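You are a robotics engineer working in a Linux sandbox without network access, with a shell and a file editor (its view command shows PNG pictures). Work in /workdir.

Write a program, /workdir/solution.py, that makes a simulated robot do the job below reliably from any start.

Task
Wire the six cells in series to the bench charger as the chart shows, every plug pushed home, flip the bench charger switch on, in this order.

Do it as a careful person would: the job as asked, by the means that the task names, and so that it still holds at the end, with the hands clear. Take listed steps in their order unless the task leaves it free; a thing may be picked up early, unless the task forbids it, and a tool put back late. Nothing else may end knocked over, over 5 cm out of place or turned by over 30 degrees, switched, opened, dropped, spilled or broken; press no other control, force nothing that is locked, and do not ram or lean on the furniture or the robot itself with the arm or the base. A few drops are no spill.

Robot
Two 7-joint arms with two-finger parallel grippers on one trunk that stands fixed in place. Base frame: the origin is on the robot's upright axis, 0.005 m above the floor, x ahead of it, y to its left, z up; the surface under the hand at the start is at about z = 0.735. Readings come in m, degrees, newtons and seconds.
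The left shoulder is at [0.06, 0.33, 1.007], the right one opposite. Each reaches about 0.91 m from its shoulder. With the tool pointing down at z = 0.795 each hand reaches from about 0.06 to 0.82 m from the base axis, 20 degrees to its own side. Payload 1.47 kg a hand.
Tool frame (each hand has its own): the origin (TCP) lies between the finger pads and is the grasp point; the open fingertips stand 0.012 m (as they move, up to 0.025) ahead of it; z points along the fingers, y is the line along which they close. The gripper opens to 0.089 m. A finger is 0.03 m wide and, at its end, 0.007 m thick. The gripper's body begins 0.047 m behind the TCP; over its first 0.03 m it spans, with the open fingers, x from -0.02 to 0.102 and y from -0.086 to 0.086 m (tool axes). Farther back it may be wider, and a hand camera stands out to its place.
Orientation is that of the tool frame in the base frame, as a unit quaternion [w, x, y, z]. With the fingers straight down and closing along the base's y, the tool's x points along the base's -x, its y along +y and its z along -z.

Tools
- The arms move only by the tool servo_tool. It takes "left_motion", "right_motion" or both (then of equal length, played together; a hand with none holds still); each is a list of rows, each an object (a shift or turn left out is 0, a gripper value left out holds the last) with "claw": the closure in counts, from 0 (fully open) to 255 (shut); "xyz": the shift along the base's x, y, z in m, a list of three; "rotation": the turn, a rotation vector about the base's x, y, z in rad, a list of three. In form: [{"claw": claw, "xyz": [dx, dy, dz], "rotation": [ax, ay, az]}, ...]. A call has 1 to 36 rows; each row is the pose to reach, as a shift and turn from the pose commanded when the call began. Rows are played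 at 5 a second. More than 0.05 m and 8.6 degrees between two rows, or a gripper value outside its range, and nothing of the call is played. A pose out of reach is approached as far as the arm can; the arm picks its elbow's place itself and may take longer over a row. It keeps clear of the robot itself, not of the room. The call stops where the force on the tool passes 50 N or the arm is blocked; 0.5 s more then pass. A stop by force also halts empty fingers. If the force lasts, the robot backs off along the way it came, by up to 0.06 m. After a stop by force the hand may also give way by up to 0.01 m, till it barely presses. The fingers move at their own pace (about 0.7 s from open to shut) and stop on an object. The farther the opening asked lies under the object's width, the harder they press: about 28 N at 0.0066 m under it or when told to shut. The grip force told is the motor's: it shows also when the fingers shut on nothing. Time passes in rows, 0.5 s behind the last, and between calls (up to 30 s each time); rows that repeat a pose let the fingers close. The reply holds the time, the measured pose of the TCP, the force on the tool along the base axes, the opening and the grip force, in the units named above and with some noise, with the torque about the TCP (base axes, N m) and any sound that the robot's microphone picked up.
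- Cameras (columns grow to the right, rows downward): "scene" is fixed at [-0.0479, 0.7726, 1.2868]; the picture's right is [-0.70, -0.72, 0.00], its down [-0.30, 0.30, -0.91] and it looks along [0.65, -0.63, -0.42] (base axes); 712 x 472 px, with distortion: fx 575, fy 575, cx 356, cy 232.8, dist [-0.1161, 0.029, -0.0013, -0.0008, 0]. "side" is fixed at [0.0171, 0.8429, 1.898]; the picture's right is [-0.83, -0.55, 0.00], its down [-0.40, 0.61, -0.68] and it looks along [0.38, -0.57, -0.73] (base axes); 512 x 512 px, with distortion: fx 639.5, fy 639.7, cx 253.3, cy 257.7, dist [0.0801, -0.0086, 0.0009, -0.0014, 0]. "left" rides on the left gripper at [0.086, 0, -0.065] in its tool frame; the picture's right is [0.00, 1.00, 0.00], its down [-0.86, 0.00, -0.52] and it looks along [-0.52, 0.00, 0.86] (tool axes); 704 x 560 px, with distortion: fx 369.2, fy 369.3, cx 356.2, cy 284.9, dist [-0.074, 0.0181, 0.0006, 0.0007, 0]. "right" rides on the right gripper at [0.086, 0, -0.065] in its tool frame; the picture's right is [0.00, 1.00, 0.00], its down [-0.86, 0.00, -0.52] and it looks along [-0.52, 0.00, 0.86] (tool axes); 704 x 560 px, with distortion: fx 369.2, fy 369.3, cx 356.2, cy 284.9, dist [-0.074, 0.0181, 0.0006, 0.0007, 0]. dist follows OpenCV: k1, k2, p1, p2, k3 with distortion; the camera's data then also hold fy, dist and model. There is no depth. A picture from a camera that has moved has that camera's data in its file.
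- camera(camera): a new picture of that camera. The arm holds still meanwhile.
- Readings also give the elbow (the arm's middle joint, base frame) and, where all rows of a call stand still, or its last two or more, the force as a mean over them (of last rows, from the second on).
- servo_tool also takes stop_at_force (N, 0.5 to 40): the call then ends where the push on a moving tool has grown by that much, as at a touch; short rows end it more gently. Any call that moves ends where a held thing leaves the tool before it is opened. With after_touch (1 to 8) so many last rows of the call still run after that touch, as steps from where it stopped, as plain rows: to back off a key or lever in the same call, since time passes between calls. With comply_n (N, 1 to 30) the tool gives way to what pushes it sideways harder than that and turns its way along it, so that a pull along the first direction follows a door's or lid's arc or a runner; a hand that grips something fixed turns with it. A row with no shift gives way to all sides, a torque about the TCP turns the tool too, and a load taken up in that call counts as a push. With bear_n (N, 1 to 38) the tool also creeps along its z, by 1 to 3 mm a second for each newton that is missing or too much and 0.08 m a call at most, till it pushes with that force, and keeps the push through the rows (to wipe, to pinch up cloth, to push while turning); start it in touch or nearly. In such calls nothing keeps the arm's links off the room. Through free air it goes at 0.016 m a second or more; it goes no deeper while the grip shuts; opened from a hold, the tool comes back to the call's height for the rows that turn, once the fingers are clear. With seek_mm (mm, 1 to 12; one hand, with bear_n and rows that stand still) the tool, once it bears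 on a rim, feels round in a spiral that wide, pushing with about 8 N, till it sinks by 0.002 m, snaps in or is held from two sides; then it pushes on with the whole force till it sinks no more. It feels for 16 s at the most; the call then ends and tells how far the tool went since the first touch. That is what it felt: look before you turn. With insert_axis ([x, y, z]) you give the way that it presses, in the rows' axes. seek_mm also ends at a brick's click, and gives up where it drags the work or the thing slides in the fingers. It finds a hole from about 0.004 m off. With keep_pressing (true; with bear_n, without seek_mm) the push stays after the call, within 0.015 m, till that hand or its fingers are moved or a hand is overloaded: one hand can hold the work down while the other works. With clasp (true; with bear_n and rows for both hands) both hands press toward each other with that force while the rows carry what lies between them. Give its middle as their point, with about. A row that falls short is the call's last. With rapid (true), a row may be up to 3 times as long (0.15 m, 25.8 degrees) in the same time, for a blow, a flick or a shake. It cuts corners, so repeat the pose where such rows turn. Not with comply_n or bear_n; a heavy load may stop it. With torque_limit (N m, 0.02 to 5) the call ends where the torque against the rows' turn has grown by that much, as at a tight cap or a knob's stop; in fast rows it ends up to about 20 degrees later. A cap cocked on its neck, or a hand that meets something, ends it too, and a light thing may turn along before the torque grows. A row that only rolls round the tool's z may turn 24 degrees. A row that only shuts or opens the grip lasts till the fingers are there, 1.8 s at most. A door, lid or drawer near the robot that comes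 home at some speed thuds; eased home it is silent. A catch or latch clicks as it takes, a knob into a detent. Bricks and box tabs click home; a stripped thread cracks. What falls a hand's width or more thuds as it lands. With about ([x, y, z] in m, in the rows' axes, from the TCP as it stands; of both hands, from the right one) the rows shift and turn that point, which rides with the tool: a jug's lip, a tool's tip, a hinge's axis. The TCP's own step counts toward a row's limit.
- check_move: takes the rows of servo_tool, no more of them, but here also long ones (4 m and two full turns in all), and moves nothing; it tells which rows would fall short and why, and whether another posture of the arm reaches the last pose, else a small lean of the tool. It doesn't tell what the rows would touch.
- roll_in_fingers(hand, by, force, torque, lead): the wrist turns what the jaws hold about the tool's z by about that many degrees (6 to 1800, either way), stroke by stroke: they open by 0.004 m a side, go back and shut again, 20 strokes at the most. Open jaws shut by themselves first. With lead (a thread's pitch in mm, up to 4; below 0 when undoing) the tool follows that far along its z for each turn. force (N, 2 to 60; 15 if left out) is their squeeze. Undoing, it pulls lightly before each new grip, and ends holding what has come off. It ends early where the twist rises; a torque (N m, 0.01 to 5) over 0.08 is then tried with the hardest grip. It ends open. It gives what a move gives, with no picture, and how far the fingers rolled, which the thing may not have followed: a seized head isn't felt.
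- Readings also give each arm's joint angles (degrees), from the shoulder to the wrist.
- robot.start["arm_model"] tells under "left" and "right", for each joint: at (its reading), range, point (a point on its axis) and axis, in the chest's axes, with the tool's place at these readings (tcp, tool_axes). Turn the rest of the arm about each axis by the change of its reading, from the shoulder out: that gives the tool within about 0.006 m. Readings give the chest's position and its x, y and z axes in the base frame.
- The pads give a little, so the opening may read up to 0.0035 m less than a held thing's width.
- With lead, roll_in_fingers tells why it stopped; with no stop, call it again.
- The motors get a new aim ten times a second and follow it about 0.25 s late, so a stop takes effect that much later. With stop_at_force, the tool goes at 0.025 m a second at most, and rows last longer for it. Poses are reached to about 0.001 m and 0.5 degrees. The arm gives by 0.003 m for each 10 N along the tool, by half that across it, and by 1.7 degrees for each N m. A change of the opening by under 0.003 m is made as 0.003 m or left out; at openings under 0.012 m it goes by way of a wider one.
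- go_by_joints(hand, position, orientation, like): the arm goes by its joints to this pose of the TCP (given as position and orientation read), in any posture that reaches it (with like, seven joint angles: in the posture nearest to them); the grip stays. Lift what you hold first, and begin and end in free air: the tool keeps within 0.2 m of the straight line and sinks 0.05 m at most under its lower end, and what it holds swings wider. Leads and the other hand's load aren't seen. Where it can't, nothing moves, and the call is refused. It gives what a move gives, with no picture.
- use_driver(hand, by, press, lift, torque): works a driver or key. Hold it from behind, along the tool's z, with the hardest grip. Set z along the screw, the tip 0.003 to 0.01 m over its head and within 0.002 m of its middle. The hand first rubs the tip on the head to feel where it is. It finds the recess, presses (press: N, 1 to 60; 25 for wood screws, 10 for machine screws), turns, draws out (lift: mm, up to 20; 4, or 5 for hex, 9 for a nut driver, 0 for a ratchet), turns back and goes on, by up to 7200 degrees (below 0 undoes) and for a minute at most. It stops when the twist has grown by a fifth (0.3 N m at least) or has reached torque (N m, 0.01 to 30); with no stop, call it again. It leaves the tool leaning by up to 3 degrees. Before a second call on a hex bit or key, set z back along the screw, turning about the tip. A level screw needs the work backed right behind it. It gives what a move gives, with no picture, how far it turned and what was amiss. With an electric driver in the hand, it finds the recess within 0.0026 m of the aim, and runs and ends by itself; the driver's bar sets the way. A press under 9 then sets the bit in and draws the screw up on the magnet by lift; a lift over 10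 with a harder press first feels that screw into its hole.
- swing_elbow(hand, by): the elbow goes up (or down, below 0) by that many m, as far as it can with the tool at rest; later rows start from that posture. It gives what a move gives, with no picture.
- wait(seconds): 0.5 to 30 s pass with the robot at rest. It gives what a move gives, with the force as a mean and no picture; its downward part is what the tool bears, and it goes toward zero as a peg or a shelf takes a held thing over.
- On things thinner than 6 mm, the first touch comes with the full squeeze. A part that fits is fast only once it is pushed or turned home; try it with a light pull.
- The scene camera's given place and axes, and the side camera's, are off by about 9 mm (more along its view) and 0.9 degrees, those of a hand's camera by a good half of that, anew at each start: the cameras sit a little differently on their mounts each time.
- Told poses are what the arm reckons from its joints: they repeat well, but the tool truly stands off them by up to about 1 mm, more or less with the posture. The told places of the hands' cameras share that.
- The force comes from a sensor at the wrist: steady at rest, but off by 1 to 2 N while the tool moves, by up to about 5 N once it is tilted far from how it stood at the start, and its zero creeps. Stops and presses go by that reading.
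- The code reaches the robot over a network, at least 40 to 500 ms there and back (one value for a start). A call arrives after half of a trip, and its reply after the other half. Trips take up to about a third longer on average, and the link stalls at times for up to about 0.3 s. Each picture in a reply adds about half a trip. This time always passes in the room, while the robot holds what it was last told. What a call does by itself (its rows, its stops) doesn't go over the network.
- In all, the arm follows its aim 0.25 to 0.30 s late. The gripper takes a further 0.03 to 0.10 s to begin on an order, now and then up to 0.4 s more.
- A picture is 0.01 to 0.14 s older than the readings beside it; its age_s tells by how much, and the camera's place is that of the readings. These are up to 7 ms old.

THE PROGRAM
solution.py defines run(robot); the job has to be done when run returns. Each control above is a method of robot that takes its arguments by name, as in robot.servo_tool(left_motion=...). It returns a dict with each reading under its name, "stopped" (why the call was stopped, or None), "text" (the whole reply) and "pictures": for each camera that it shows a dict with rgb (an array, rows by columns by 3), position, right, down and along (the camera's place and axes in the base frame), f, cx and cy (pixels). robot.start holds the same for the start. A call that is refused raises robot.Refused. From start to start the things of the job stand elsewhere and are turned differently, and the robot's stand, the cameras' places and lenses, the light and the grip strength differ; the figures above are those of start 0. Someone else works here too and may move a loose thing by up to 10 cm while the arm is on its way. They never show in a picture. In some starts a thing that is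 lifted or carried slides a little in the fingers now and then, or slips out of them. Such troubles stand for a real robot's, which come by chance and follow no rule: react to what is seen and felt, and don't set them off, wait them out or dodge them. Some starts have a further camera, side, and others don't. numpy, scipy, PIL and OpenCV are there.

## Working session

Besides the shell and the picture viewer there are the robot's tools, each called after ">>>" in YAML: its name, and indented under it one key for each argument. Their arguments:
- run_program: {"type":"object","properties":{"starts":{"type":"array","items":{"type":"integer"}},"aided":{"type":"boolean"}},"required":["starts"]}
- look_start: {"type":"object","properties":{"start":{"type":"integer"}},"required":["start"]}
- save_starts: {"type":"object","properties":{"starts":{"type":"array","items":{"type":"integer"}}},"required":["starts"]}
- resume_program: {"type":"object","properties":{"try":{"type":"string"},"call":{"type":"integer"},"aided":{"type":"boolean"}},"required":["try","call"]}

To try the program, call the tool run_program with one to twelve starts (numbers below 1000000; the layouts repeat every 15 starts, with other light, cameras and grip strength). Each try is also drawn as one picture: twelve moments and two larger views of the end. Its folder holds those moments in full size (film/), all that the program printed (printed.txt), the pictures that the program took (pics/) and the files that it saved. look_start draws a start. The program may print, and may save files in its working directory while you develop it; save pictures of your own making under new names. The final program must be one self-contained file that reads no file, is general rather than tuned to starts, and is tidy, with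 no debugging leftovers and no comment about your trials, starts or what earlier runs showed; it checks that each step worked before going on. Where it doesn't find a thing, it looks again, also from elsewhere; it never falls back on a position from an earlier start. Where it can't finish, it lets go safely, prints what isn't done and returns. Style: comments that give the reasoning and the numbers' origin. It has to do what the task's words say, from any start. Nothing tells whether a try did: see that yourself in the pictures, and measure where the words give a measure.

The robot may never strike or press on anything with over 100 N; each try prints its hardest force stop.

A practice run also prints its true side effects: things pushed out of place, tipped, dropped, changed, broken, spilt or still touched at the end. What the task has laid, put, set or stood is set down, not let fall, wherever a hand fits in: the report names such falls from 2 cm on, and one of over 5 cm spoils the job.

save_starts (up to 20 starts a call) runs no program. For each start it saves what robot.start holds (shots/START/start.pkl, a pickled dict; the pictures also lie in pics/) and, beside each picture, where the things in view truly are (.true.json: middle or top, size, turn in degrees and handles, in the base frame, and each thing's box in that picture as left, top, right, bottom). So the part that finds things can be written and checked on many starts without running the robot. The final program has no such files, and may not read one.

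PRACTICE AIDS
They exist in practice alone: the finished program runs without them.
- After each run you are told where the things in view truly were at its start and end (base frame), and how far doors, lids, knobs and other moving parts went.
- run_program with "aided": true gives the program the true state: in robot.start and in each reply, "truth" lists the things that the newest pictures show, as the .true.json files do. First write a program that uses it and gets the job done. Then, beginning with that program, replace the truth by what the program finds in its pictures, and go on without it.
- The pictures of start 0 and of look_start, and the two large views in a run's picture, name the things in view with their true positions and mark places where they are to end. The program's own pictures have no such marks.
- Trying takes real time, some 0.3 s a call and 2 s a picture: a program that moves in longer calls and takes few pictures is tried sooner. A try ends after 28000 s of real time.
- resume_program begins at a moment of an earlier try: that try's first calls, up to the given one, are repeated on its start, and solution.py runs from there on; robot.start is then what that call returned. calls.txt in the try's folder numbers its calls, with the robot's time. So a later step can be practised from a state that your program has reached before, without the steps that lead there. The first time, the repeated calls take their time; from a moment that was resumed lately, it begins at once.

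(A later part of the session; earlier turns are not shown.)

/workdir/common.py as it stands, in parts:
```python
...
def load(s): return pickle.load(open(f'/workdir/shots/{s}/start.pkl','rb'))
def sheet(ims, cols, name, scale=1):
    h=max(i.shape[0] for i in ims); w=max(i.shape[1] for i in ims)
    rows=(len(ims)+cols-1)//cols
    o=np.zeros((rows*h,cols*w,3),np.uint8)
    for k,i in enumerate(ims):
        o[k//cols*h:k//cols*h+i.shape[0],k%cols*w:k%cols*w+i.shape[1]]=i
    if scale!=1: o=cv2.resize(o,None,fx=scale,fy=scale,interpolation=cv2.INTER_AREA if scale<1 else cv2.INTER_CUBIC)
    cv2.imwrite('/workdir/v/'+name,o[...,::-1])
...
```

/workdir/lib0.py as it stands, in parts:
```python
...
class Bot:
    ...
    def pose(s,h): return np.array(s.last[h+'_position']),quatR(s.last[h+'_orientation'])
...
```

View /workdir/v/a.png

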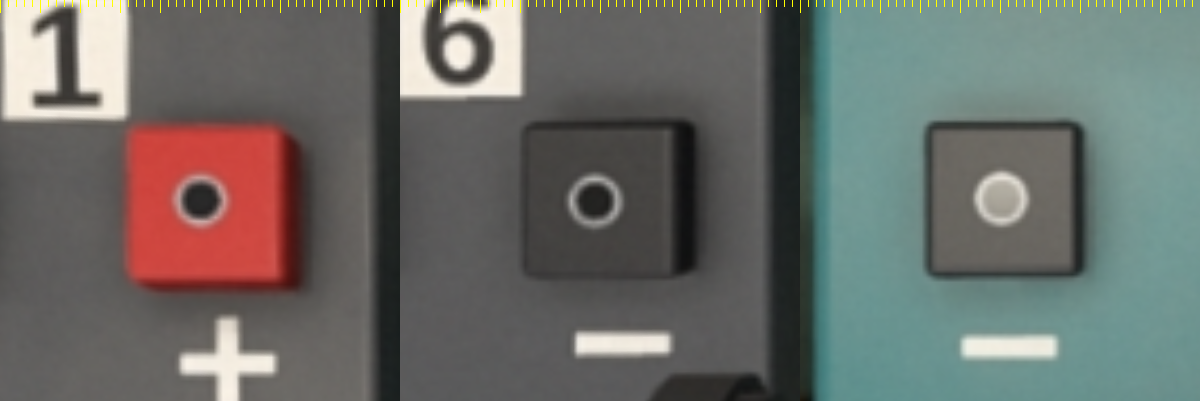

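```bash
cd /workdir; mkdir -p src; cat > src/a_base.py <<'E'
"""Wire six cells in series to the bench charger, then switch the charger on.

The plugs lie flat but go in upright, and a lead's free end must not be left
to dangle over the cells. So each lead is handled with both hands:

  1. one hand lifts it off the bench by a plug, and the other plug hangs free;
  2. the other hand takes that plug in the air, in a grip fit for plugging in;
  3. the first hand lets go and takes its own plug anew in the same way;
  4. the right hand, then the left, pushes its plug home until it snaps.

Everything is found with the hand cameras, which are first calibrated on the
sockets. Lengths are in m, angles in degrees and forces in N, in the base frame
unless said otherwise.
"""
import itertools

import cv2
import numpy as np
from scipy import ndimage
from scipy.optimize import least_squares
from scipy.spatial.transform import Rotation

HANDS = ("right", "left")
OTHER = {"right": "left", "left": "right"}
X, Y, Z = np.eye(3)


class Trouble(Exception):
    """A step did not work; the caller may try it again another way."""


# ---------------------------------------------------------------- geometry

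def unit(v):
    return v / np.linalg.norm(v, axis=-1, keepdims=True)


def turn(axis, degrees):
    return cv2.Rodrigues(unit(np.asarray(axis, float)) * np.radians(degrees))[0]


def rotvec(matrix):
    return Rotation.from_matrix(matrix).as_rotvec()


def level(heading):
    """The level unit vector of that heading (0 is ahead, 90 is left)."""
    return turn(Z, heading) @ X


def heading_of(v):
    return np.degrees(np.arctan2(v[1], v[0]))


def angle_between(a, b):
    return np.degrees(np.arccos(np.clip(unit(a) @ unit(b), -1, 1)))


def camera_over(heading, tilt):
    """Tool axes: fingers tilted from straight down toward the heading, camera on that side."""
    return turn(Z, heading) @ turn(Y, -tilt) @ np.diag([1.0, -1.0, -1.0])


def camera_under(heading, tilt):
    """The same with the camera on the near, low side, from where it sees a held plug side on."""
    return turn(Z, heading) @ turn(Y, -tilt) @ np.diag([-1.0, 1.0, -1.0])


def fit_rigid(model, seen):
    """The turn about z and the shift that lay the model's points best on the seen ones."""
    a, b = model - model.mean(0), seen - seen.mean(0)
    yaw = np.degrees(np.arctan2(np.cross(a, b)[:, 2].sum(), (a[:, :2] * b[:, :2]).sum()))
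    return yaw, seen.mean(0) - turn(Z, yaw) @ model.mean(0)


# ----------------------------------------------------------------- cameras

# The hand camera's right, down and along axes in the tool frame (robot's data).
CAMERA_AXES = np.array([[0, -0.856, -0.517], [1, 0, 0], [0, -0.517, 0.856]])
CAMERA_PLACE = np.array([0.086, 0, -0.065])
# Pictures are balanced so that the bench's green mat has this colour.
MAT_COLOUR = np.array([88.0, 118.0, 95.0])


class Lens:
    """What is learnt about one hand camera: how it truly sits, and its colour cast."""

    def __init__(self):
        self.told_place = CAMERA_PLACE      # of the camera in the tool frame
        self.error = np.zeros(6)            # turn and shift of the mount, in tool axes
        self.gain = np.ones(3)


class View:
    """One picture of a hand camera, with the geometry to measure in it."""

    def __init__(self, picture, lens, opening):
        self.raw, self.lens, self.opening = picture["rgb"], lens, opening
        axes = np.array([picture["right"], picture["down"], picture["along"]]).T
        self.tool_axes = Rotation.from_matrix(axes @ CAMERA_AXES.T).as_matrix()
        self.told_position = np.array(picture["position"])
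        self.focal = np.array([picture["f"], picture.get("fy", picture["f"])])
        self.centre = np.array([picture["cx"], picture["cy"]])
        self.dist = np.array(picture.get("dist", np.zeros(5)), float)

    @property
    def rgb(self):
        return self.raw * self.lens.gain.astype(np.float32)

    @property
    def tcp(self):
        return self.told_position - self.tool_axes @ self.lens.told_place

    @property
    def position(self):
        return self.told_position + self.tool_axes @ self.lens.error[3:]

    @property
    def axes(self):
        return self.tool_axes @ cv2.Rodrigues(self.lens.error[:3])[0] @ CAMERA_AXES

    def project(self, points):
        """Pixels of points; what lies behind the camera lands far outside the picture."""
        c = (np.asarray(points) - self.position) @ self.axes
        depth = np.maximum(c[..., 2], 1e-4)
        x, y = np.clip(c[..., 0] / depth, -3, 3), np.clip(c[..., 1] / depth, -3, 3)
        k1, k2, p1, p2, k3 = self.dist
        r = x * x + y * y
        g = 1 + r * (k1 + r * (k2 + r * k3))
        bent = np.stack([x * g + 2 * p1 * x * y + p2 * (r + 2 * x * x),
                         y * g + p1 * (r + 2 * y * y) + 2 * p2 * x * y], -1)
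        return bent * self.focal + self.centre

    def rays(self, pixels):
        bent = (np.reshape(pixels, (-1, 1, 2)) - self.centre) / self.focal
        flat = cv2.undistortPoints(bent, np.eye(3), self.dist).reshape(-1, 2)
        return unit(np.c_[flat, np.ones(len(flat))] @ self.axes.T)

    def at_height(self, pixels, z):
        rays = self.rays(pixels)
        return self.position + rays * ((z - self.position[2]) / rays[:, 2:])

    def shows(self, pixels, margin=4):
        """Whether pixels lie in the picture and clear of the camera's own fingers.

        The fingers' outline is that of their inner faces, from the fingertip's
        corner on the camera's side back to the knuckles, which spread outward.
        """
        u, v = pixels[..., 0], pixels[..., 1]
        height, width = self.raw.shape[:2]
        free = (u > margin) & (u < width - margin) & (v > margin) & (v < height - margin)
        half, tip = self.opening / 2, fingertip(self.opening)
        for side in (1, -1):
            corners = np.array([[0.015, side * half, tip], [0.015, side * (half + 0.008), tip],
                                [-0.015, side * half, tip]])
            near, outer, far = self.project(self.tcp + corners @ self.tool_axes.T)
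            inner = np.interp(v, [near[1], far[1]], [near[0], far[0]])
            below = v - near[1]
            spread = 0.8 * below + 2.0 * np.maximum(below - 110, 0)
            free &= ~((below > -margin) & (side * (u - inner) > -margin)
                      & (side * (u - outer[0]) < spread + margin))
        return free

    def flatten(self, middle, across, down, half_size, step):
        """The picture laid onto a plane: its colours, where they are valid, and the points."""
        a, b = (np.arange(-round(h / step), round(h / step) + 1) * step for h in half_size)
        points = middle + a[None, :, None] * across + b[:, None, None] * down
        pixels = self.project(points).astype(np.float32)
        return cv2.remap(self.rgb, pixels, None, cv2.INTER_LINEAR), self.shows(pixels), points


def fingertip(opening):
    """How far the fingertips stand ahead of the TCP: they swing on an arc as they shut."""
    return np.interp(opening, [0, 0.012, 0.037, 0.06, 0.089], [0.025, 0.025, 0.0238, 0.02, 0.012])


def mat_gain(views):
    """The gains that give the mat, which fills most of a view from above, its usual colour."""
    pixels = np.concatenate([v.raw[:350:4, ::4].reshape(-1, 3) for v in views]) + 1.0
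    r, g, b = pixels.T
    green = (g * g > 1.25 * r * b) & (b < 1.6 * r) & (r < 1.5 * b) & (g > 35)
    if green.mean() < 0.05:
        return np.ones(3)
    return MAT_COLOUR / np.median(pixels[green], axis=0)


def ramp(value, low, high):
    return np.clip((value - low) / (high - low), 0, 1)


def likeness(rgb, colour):
    """From 0 to 1, how much balanced pixels look like that colour, in light or shade."""
    r, g, b = (rgb[..., i] + 6 for i in range(3))      # the 6 calms the grain of dark pixels
    if colour == "blue":
        return ramp(b / g, 1.15, 1.65) * ramp(b / r, 1.2, 1.7)
    if colour == "red":
        return ramp(r / g, 1.3, 2.1) * ramp(b / g, 0.62, 0.75)
    if colour == "orange":
        return ramp(r / g, 1.2, 1.5) * ramp(g / b, 1.3, 1.6)
    if colour == "mat":
        return ramp(g / r, 1.02, 1.12) * ramp(g / b, 1.02, 1.1) * ramp(r / g, 0.45, 0.55)
    brightest = np.maximum(np.maximum(r, g), b)
    return ramp(-brightest, -85, -55) * ramp(np.minimum(np.minimum(r, g), b) / brightest, 0.6, 0.8)


E
cat > src/b_rig.py <<'E'
# ------------------------------------------------------- cells and charger

# The sockets as the chart draws them, in a frame in the middle of the cells,
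# x away from the robot and y to its left: cells 1 to 3 from right to left at
# the back, 4 to 6 from left to right in front. The cells stand 0.09 apart, and
# a cell's sockets 0.042. Plus sockets are red.
SOCKETS = {"charger+": (0.048, -0.190), "charger-": (-0.020, -0.190)}
for _cell, (_x, _y) in enumerate([(1, -1), (1, 0), (1, 1), (-1, 1), (-1, 0), (-1, -1)], 1):
    SOCKETS[f"{_cell}+"] = (0.045 * _x, 0.09 * _y - 0.021 * _x)
    SOCKETS[f"{_cell}-"] = (0.045 * _x, 0.09 * _y + 0.021 * _x)
SOCKETS = {name: np.array([x, y, 0]) for name, (x, y) in SOCKETS.items()}
SOCKET_HEIGHT = 0.096       # of the sockets' tops over the bench
BENCH_ROUGHLY = 0.74        # from the robot's data; only a first guess for the calibration


def red_sockets(view, z):
    """The pixels of the plus sockets, by name, from red patches that form the chart's pattern."""
    red = (likeness(view.rgb, "red") > 0.4).astype(np.uint8)
    spots = []
    for outline in cv2.findContours(red, cv2.RETR_EXTERNAL, cv2.CHAIN_APPROX_NONE)[0]:
        if len(outline) > 20:
            flat = view.at_height(outline.astype(float), z)[:, :2].astype(np.float32)
            (x, y), size, _ = cv2.minAreaRect(flat * 1000)
            filled = cv2.contourArea(flat * 1000) / max(size[0] * size[1], 1)
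            if 15 < min(size) and max(size) < 36 and filled > 0.7:      # a block is 20 mm square
                spots.append([x / 1000, y / 1000, z])
    spots = np.array(spots)
    names = [name for name in SOCKETS if name.endswith("+")]
    model = np.array([SOCKETS[name] for name in names])
    best, found = 0, {}
    for spot, anchor, yaw in itertools.product(spots, model, range(-30, 31, 2)):
        laid = (model - anchor) @ turn(Z, yaw).T + spot
        gaps = np.linalg.norm(laid[:, None] - spots, axis=2)
        score = np.maximum(0, 1 - (gaps.min(1) / 0.02) ** 2).sum()
        if score > best:
            best = score
            found = {name: view.project(spots[gap.argmin()])
                     for name, gap in zip(names, gaps) if gap.min() < 0.018}
    return found if len(found) >= 5 else {}


def socket_ring(view, guess, reach):
    """The pixel of a socket's metal ring (radius 3 mm) within reach of the guess, or None."""
    step = 0.00025
    rgb, valid, points = view.flatten(guess, X, Y, (reach + 0.007,) * 2, step)
    radius = np.hypot(*np.mgrid[-28:29, -28:29]) * step
    ring = np.exp(-0.5 * ((radius - 0.003) / 0.0005) ** 2).astype(np.float32)
    # The bore is left out, as it is dark or glints depending on the light.
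    counted = ((radius > 0.0024) & (radius < 0.007)).astype(np.float32)
    match = cv2.matchTemplate(np.ascontiguousarray(rgb[..., 1]), ring, cv2.TM_CCOEFF_NORMED, mask=counted)
    match = np.nan_to_num(match, posinf=0, neginf=0)
    match *= ndimage.minimum_filter(valid, 33)[28:-28, 28:-28]
    i, j = np.unravel_index(match.argmax(), match.shape)
    if match[i, j] < 0.62 or not (0 < i < match.shape[0] - 1 and 0 < j < match.shape[1] - 1):
        return None
    shift = parabola(*match[i, j - 1:j + 2]) * X + parabola(*match[i - 1:i + 2, j]) * Y
    return view.project(points[i + 28, j + 28] + shift * step)


def parabola(before, peak, after):
    """Where the top lies between three samples, in samples from the middle one."""
    return np.clip(0.5 * (after - before) / np.maximum(2 * peak - before - after, 1e-9), -0.5, 0.5)


def adjust(sightings, sockets, lenses):
    """Bundle adjustment: the sockets' places and both cameras' mount errors, in place.

    Each view may also be off a little as a whole, as the arm is from its told pose.
    """
    names = list(sockets)
    count = len(names)

    def unpack(x):
        for k, lens in enumerate(lenses):
            lens.error = x[6 * k:6 * k + 6] * np.repeat([0.01, 0.005], 3)      # the mounts' scatter
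        places = np.c_[x[13:13 + 2 * count].reshape(-1, 2), np.full(count, x[12])] / 1000
        return dict(zip(names, places)), x[13 + 2 * count:].reshape(-1, 3)

    def misfit(x):
        places, slack = unpack(x)
        parts = [x[:12], slack.ravel()]
        for (view, seen), off in zip(sightings, slack):
            points = np.array([places[name] for name in seen]) + off * 0.0004
            parts.append((view.project(points) - list(seen.values())).ravel() / 0.3)
        parts += [(places[name] - sockets[name]) / 0.05 for name in names]
        return np.concatenate(parts)

    first = np.array([sockets[name] for name in names]) * 1000
    start = np.r_[np.zeros(12), first[0, 2], first[:, :2].ravel(), np.zeros(3 * len(sightings))]
    start = least_squares(misfit, start, max_nfev=4).x
    sockets.update(unpack(least_squares(misfit, start, loss="soft_l1", max_nfev=15).x)[0])


def calibrate(views, lenses):
    """All sockets' places from views of both hands; this also sets the lenses' errors."""
    z = BENCH_ROUGHLY + SOCKET_HEIGHT
    sightings = [(view, seen) for view in views if (seen := red_sockets(view, z))]
    if any(sum(view.lens is lens for view, _ in sightings) < 2 for lens in lenses):
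        raise Trouble("the cells were not found in the pictures")
    sockets = {name: view.at_height(pixel, z)[0] for view, seen in sightings for name, pixel in seen.items()}
    adjust(sightings, sockets, lenses)
    rig = Rig(sockets)
    sockets = {name: rig.place(spot) for name, spot in SOCKETS.items()}
    for reach in (0.008, 0.003):
        sightings = []
        for view in views:
            rings = {name: socket_ring(view, place, reach) for name, place in sockets.items()}
            rings = {name: pixel for name, pixel in rings.items() if pixel is not None}
            if len(rings) >= 3:
                sightings.append((view, rings))
        adjust(sightings, sockets, lenses)
    unseen = [name for name in sockets if sum(name in seen for _, seen in sightings) < 2]
    if unseen:
        raise Trouble(f"the sockets {unseen} were not found")
    log("rings", [len(s) for _, s in sightings], "rms", [round(float(np.std([v.project(sockets[n]) - p for n, p in s.items()], axis=0).mean()), 2) for v, s in sightings])  #dev
    return sockets


class Rig:
    """The cells and the charger as found: the sockets, and the frame of the whole group."""

    def __init__(self, sockets):
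        self.sockets = sockets
        self.yaw, self.middle = fit_rigid(np.array([SOCKETS[name] for name in sockets]),
                                          np.array(list(sockets.values())))
        self.axes = turn(Z, self.yaw)
        self.bench = self.middle[2] - SOCKET_HEIGHT

    def place(self, local):
        return self.middle + np.asarray(local) @ self.axes.T

    def local(self, points):
        return (points - self.middle) @ self.axes


E
cat > dev.py <<'E'
import glob,pickle,json,time,sys,os
import numpy as np, cv2
np.set_printoptions(precision=4,suppress=True,linewidth=180)
def log(*a): print(*a)
for f in sorted(glob.glob('/workdir/src/[a-y]_*.py')): exec(compile(open(f).read(),f,'exec'))
from common import sheet,load
def views_of(d,lens=None):
    lens=lens or {h:Lens() for h in HANDS};V={}
    for f in sorted(glob.glob(d+'/p0*.pkl')):
        r=pickle.load(open(f,'rb'));h=list(r['pictures'])[0]
        if h in HANDS: V[int(os.path.basename(f)[1:4])]=View(r['pictures'][h],lens[h],r['state'][h+'_opening']); V[int(os.path.basename(f)[1:4])].r=r
    return V,lens
E
cat > t1.py <<'E'
from dev import *
I=[]
for s in (2,4,7,13):
    V,L=views_of(f'runs/008_start{s}')
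    L['right'].gain=mat_gain([V[1],V[2]]);L['left'].gain=mat_gain([V[7],V[8]])
    L['right'].told_place=np.array([.0869,.0002,-.0645]);L['left'].told_place=np.array([.0867,.0011,-.0652])
    t=time.time()
    S=calibrate([V[k] for k in (1,3,4,5,6,8,9,10,11,12)],list(L.values()));r=Rig(S)
    print(s,'%.1fs'%(time.time()-t),r.yaw,r.middle,r.bench,[l.gain for l in L.values()]);print(np.array([np.r_[np.degrees(l.error[:3]),l.error[3:]*1000] for l in L.values()]).round(2))
    print({n:tuple(((r.local(p)-SOCKETS[n])[:2]*1000).round(1).tolist()) for n,p in S.items()})
    print([round(np.linalg.norm(S[f'{k}+']-S[f'{k}-'])*1000,2).item() for k in [1,2,3,4,5,6,'charger']])
    for k in (2,7):
        v=V[k];R=v.tool_axes
        o=np.hstack([v.flatten(v.tcp+R@[0.015,sd*0.048,0.01],R[:,1],-R[:,2],(0.012,0.012),0.0001)[0] for sd in (-1,1)]).clip(0,255).astype(np.uint8)
        o[::20,::2]=(255,255,0);o[::2,np.r_[0:241:20,241:482:20]]=(255,255,0);o[120]=o[:,120]=o[:,361]=(255,0,0)
        I.append(o)
sheet(I,4,'a.png')
E
python3 t1.py
```

```text
rings [12, 13, 11, 14, 12, 6, 14, 14, 11, 12] rms [0.06, 0.14, 0.07, 0.17, 0.14, 0.06, 0.39, 0.16, 0.1, 0.08]
2 2.8s -6.1916348217311965 [0.6472 0.0614 0.8453] 0.7493218699978945 [array([0.9888, 1.0172, 0.9596]), array([0.9778, 1.0172, 0.9694])]
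[[-0.18  0.19  0.07 -4.45 -1.1   0.84]
 [-0.03 -0.14 -0.18 -5.21 -4.29  4.66]]
{'charger+': (0.0, -0.9), 'charger-': (0.0, -1.0), '1+': (0.0, 0.1), '1-': (0.1, 0.1), '2+': (-0.0, 0.1), '2-': (0.0, 0.2), '3+': (-0.0, 0.2), '3-': (0.1, 0.3), '4+': (-0.1, 0.2), '4-': (-0.1, 0.2), '5+': (-0.0, 0.2), '5-': (-0.0, 0.1), '6+': (-0.0, 0.1), '6-': (-0.0, 0.1)}
[42.01, 42.06, 42.05, 42.03, 42.02, 42.02, 68.03]
rings [14, 14, 12, 13, 13, 4, 14, 13, 13, 12] rms [0.15, 0.08, 0.08, 0.09, 0.15, 0.03, 0.07, 0.1, 0.14, 0.11]
4 2.7s 1.6750277837251486 [0.6295 0.0155 0.8271] 0.7310713930402546 [array([1.0115, 1.0631, 1.0106]), array([1.4194, 1.4937, 1.4394])]
[[-0.23 -0.16  0.35  4.37 -1.65 -2.85]
 [ 0.33  0.12 -0.36  1.77 -7.89  4.52]]
{'charger+': (0.1, -1.1), 'charger-': (0.0, -1.0), '1+': (0.1, 0.0), '1-': (0.1, 0.1), '2+': (0.0, 0.2), '2-': (0.0, 0.2), '3+': (0.0, 0.2), '3-': (-0.0, 0.3), '4+': (-0.1, 0.2), '4-': (-0.1, 0.2), '5+': (-0.1, 0.2), '5-': (-0.1, 0.2), '6+': (-0.0, 0.1), '6-': (-0.0, 0.1)}
[42.08, 42.02, 42.06, 42.0, 42.01, 42.05, 68.05]
rings [14, 14, 11, 13, 14, 4, 13, 13, 13, 11] rms [0.12, 0.12, 0.05, 0.13, 0.15, 0.07, 0.07, 0.09, 0.11, 0.11]
7 2.7s -2.1429639906991085 [ 0.6369 -0.0026  0.8424] 0.746391869738694 [array([1.0864, 1.1569, 1.1446]), array([0.7928, 0.8939, 0.8962])]
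[[  0.02  -0.33  -0.21  -3.11   1.51 -10.92]
 [ -0.25   0.3   -0.2   -8.08   3.63   0.27]]
{'charger+': (-0.0, -0.5), 'charger-': (0.1, -0.4), '1+': (-0.2, 0.3), '1-': (-0.1, 0.2), '2+': (-0.1, 0.1), '2-': (-0.1, 0.1), '3+': (-0.1, -0.1), '3-': (-0.2, -0.2), '4+': (0.1, -0.2), '4-': (0.1, -0.1), '5+': (0.1, 0.0), '5-': (0.1, 0.1), '6+': (0.1, 0.3), '6-': (0.1, 0.4)}
[41.89, 41.95, 41.93, 41.91, 41.93, 41.91, 67.9]
rings [13, 14, 12, 13, 14, 4, 13, 13, 12, 10] rms [0.13, 0.21, 0.08, 0.24, 0.44, 0.38, 0.21, 0.08, 0.2, 0.13]
13 2.7s -6.11269339346373 [ 0.6573 -0.0211  0.8279] 0.7319156610851032 [array([1.0115, 1.0536, 1.    ]), array([0.9072, 0.9219, 0.8716])]
[[ 0.03 -0.58 -0.07  0.99  3.   -7.25]
 [ 0.22  0.09 -0.29  0.64  2.43  4.8 ]]
{'charger+': (0.1, -0.7), 'charger-': (0.2, -0.9), '1+': (-0.1, 0.2), '1-': (-0.1, 0.1), '2+': (-0.2, -0.0), '2-': (-0.3, -0.1), '3+': (-0.3, -0.2), '3-': (-0.3, -0.2), '4+': (-0.4, 1.1), '4-': (1.1, 1.2), '5+': (0.0, -0.2), '5-': (0.1, -0.2), '6+': (0.1, -0.0), '6-': (0.2, 0.0)}
[41.89, 41.9, 41.92, 41.93, 41.92, 41.95, 67.9]
```

View /workdir/v/a.png

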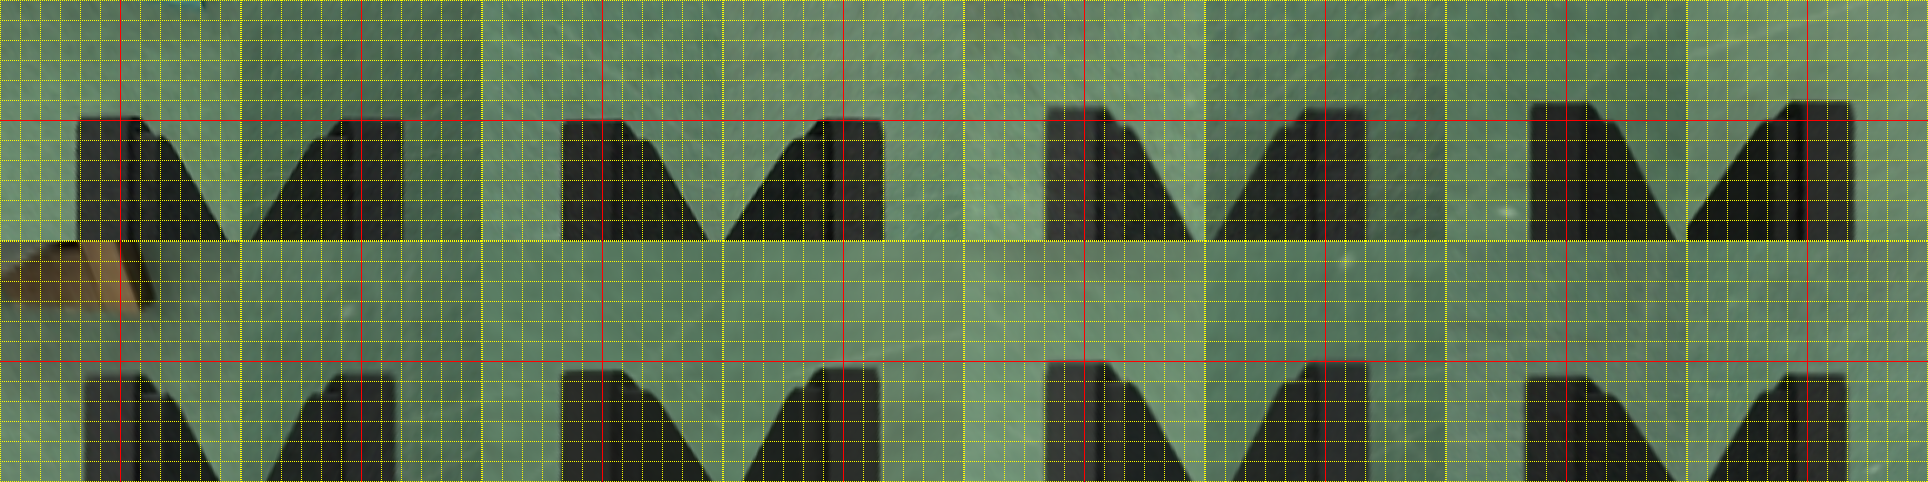

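```bash
cd /workdir && ls && ls src runs && cat src/a_base.py
```

```text
common.py
dev.py
e1.py
e2.py
e3.py
e4.py
e5.py
e6.py
kin.py
lib0.py
pics
runs
shots
show.py
solution.py
src
start0
t1.py
v
runs:
002_start0
003_start0
004_start0
005_start0
006_start0
007_start0
008_start13
008_start2
008_start4
008_start7

src:
a_base.py
b_rig.py
"""Wire six cells in series to the bench charger, then switch the charger on.

The plugs lie flat but go in upright, and a lead's free end must not be left
to dangle over the cells. So each lead is handled with both hands:

  1. one hand lifts it off the bench by a plug, and the other plug hangs free;
  2. the other hand takes that plug in the air, in a grip fit for plugging in;
  3. the first hand lets go and takes its own plug anew in the same way;
  4. the right hand, then the left, pushes its plug home until it snaps.

Everything is found with the hand cameras, which are first calibrated on the
sockets. Lengths are in m, angles in degrees and forces in N, in the base frame
unless said otherwise.
"""
import itertools

import cv2
import numpy as np
from scipy import ndimage
from scipy.optimize import least_squares
from scipy.spatial.transform import Rotation

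HANDS = ("right", "left")
OTHER = {"right": "left", "left": "right"}
X, Y, Z = np.eye(3)


class Trouble(Exception):
    """A step did not work; the caller may try it again another way."""


# ---------------------------------------------------------------- geometry

def unit(v):
    return v / np.linalg.norm(v, axis=-1, keepdims=True)


def turn(axis, degrees):
    return cv2.Rodrigues(unit(np.asarray(axis, float)) * np.radians(degrees))[0]


def rotvec(matrix):
    return Rotation.from_matrix(matrix).as_rotvec()


def level(heading):
    """The level unit vector of that heading (0 is ahead, 90 is left)."""
    return turn(Z, heading) @ X


def heading_of(v):
    return np.degrees(np.arctan2(v[1], v[0]))


def angle_between(a, b):
    return np.degrees(np.arccos(np.clip(unit(a) @ unit(b), -1, 1)))


def camera_over(heading, tilt):
    """Tool axes: fingers tilted from straight down toward the heading, camera on that side."""
    return turn(Z, heading) @ turn(Y, -tilt) @ np.diag([1.0, -1.0, -1.0])


def camera_under(heading, tilt):
    """The same with the camera on the near, low side, from where it sees a held plug side on."""
    return turn(Z, heading) @ turn(Y, -tilt) @ np.diag([-1.0, 1.0, -1.0])


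def fit_rigid(model, seen):
    """The turn about z and the shift that lay the model's points best on the seen ones."""
    a, b = model - model.mean(0), seen - seen.mean(0)
    yaw = np.degrees(np.arctan2(np.cross(a, b)[:, 2].sum(), (a[:, :2] * b[:, :2]).sum()))
    return yaw, seen.mean(0) - turn(Z, yaw) @ model.mean(0)


# ----------------------------------------------------------------- cameras

# The hand camera's right, down and along axes in the tool frame (robot's data).
CAMERA_AXES = np.array([[0, -0.856, -0.517], [1, 0, 0], [0, -0.517, 0.856]])
CAMERA_PLACE = np.array([0.086, 0, -0.065])
# Pictures are balanced so that the bench's green mat has this colour.
MAT_COLOUR = np.array([88.0, 118.0, 95.0])


class Lens:
    """What is learnt about one hand camera: how it truly sits, and its colour cast."""

    def __init__(self):
        self.told_place = CAMERA_PLACE      # of the camera in the tool frame
        self.error = np.zeros(6)            # turn and shift of the mount, in tool axes
        self.gain = np.ones(3)


class View:
    """One picture of a hand camera, with the geometry to measure in it."""

    def __init__(self, picture, lens, opening):
        self.raw, self.lens, self.opening = picture["rgb"], lens, opening
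        axes = np.array([picture["right"], picture["down"], picture["along"]]).T
        self.tool_axes = Rotation.from_matrix(axes @ CAMERA_AXES.T).as_matrix()
        self.told_position = np.array(picture["position"])
        self.focal = np.array([picture["f"], picture.get("fy", picture["f"])])
        self.centre = np.array([picture["cx"], picture["cy"]])
        self.dist = np.array(picture.get("dist", np.zeros(5)), float)

    @property
    def rgb(self):
        return self.raw * self.lens.gain.astype(np.float32)

    @property
    def tcp(self):
        return self.told_position - self.tool_axes @ self.lens.told_place

    @property
    def position(self):
        return self.told_position + self.tool_axes @ self.lens.error[3:]

    @property
    def axes(self):
        return self.tool_axes @ cv2.Rodrigues(self.lens.error[:3])[0] @ CAMERA_AXES

    def project(self, points):
        """Pixels of points; what lies behind the camera lands far outside the picture."""
        c = (np.asarray(points) - self.position) @ self.axes
        depth = np.maximum(c[..., 2], 1e-4)
        x, y = np.clip(c[..., 0] / depth, -3, 3), np.clip(c[..., 1] / depth, -3, 3)
        k1, k2, p1, p2, k3 = self.dist
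        r = x * x + y * y
        g = 1 + r * (k1 + r * (k2 + r * k3))
        bent = np.stack([x * g + 2 * p1 * x * y + p2 * (r + 2 * x * x),
                         y * g + p1 * (r + 2 * y * y) + 2 * p2 * x * y], -1)
        return bent * self.focal + self.centre

    def rays(self, pixels):
        bent = (np.reshape(pixels, (-1, 1, 2)) - self.centre) / self.focal
        flat = cv2.undistortPoints(bent, np.eye(3), self.dist).reshape(-1, 2)
        return unit(np.c_[flat, np.ones(len(flat))] @ self.axes.T)

    def at_height(self, pixels, z):
        rays = self.rays(pixels)
        return self.position + rays * ((z - self.position[2]) / rays[:, 2:])

    def shows(self, pixels, margin=4):
        """Whether pixels lie in the picture and clear of the camera's own fingers.

        The fingers' outline is that of their inner faces, from the fingertip's
        corner on the camera's side back to the knuckles, which spread outward.
        """
        u, v = pixels[..., 0], pixels[..., 1]
        height, width = self.raw.shape[:2]
        free = (u > margin) & (u < width - margin) & (v > margin) & (v < height - margin)
        half, tip = self.opening / 2, fingertip(self.opening)
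        for side in (1, -1):
            corners = np.array([[0.015, side * half, tip], [0.015, side * (half + 0.008), tip],
                                [-0.015, side * half, tip]])
            near, outer, far = self.project(self.tcp + corners @ self.tool_axes.T)
            inner = np.interp(v, [near[1], far[1]], [near[0], far[0]])
            below = v - near[1]
            spread = 0.8 * below + 2.0 * np.maximum(below - 110, 0)
            free &= ~((below > -margin) & (side * (u - inner) > -margin)
                      & (side * (u - outer[0]) < spread + margin))
        return free

    def flatten(self, middle, across, down, half_size, step):
        """The picture laid onto a plane: its colours, where they are valid, and the points."""
        a, b = (np.arange(-round(h / step), round(h / step) + 1) * step for h in half_size)
        points = middle + a[None, :, None] * across + b[:, None, None] * down
        pixels = self.project(points).astype(np.float32)
        return cv2.remap(self.rgb, pixels, None, cv2.INTER_LINEAR), self.shows(pixels), points


def fingertip(opening):
    """How far the fingertips stand ahead of the TCP: they swing on an arc as they shut."""
    return np.interp(opening, [0, 0.012, 0.037, 0.06, 0.089], [0.025, 0.025, 0.0238, 0.02, 0.012])


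def mat_gain(views):
    """The gains that give the mat, which fills most of a view from above, its usual colour."""
    pixels = np.concatenate([v.raw[:350:4, ::4].reshape(-1, 3) for v in views]) + 1.0
    r, g, b = pixels.T
    green = (g * g > 1.25 * r * b) & (b < 1.6 * r) & (r < 1.5 * b) & (g > 35)
    if green.mean() < 0.05:
        return np.ones(3)
    return MAT_COLOUR / np.median(pixels[green], axis=0)


def ramp(value, low, high):
    return np.clip((value - low) / (high - low), 0, 1)


def likeness(rgb, colour):
    """From 0 to 1, how much balanced pixels look like that colour, in light or shade."""
    r, g, b = (rgb[..., i] + 6 for i in range(3))      # the 6 calms the grain of dark pixels
    if colour == "blue":
        return ramp(b / g, 1.15, 1.65) * ramp(b / r, 1.2, 1.7)
    if colour == "red":
        return ramp(r / g, 1.3, 2.1) * ramp(b / g, 0.62, 0.75)
    if colour == "orange":
        return ramp(r / g, 1.2, 1.5) * ramp(g / b, 1.3, 1.6)
    if colour == "mat":
        return ramp(g / r, 1.02, 1.12) * ramp(g / b, 1.02, 1.1) * ramp(r / g, 0.45, 0.55)
    brightest = np.maximum(np.maximum(r, g), b)
    return ramp(-brightest, -85, -55) * ramp(np.minimum(np.minimum(r, g), b) / brightest, 0.6, 0.8)
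```

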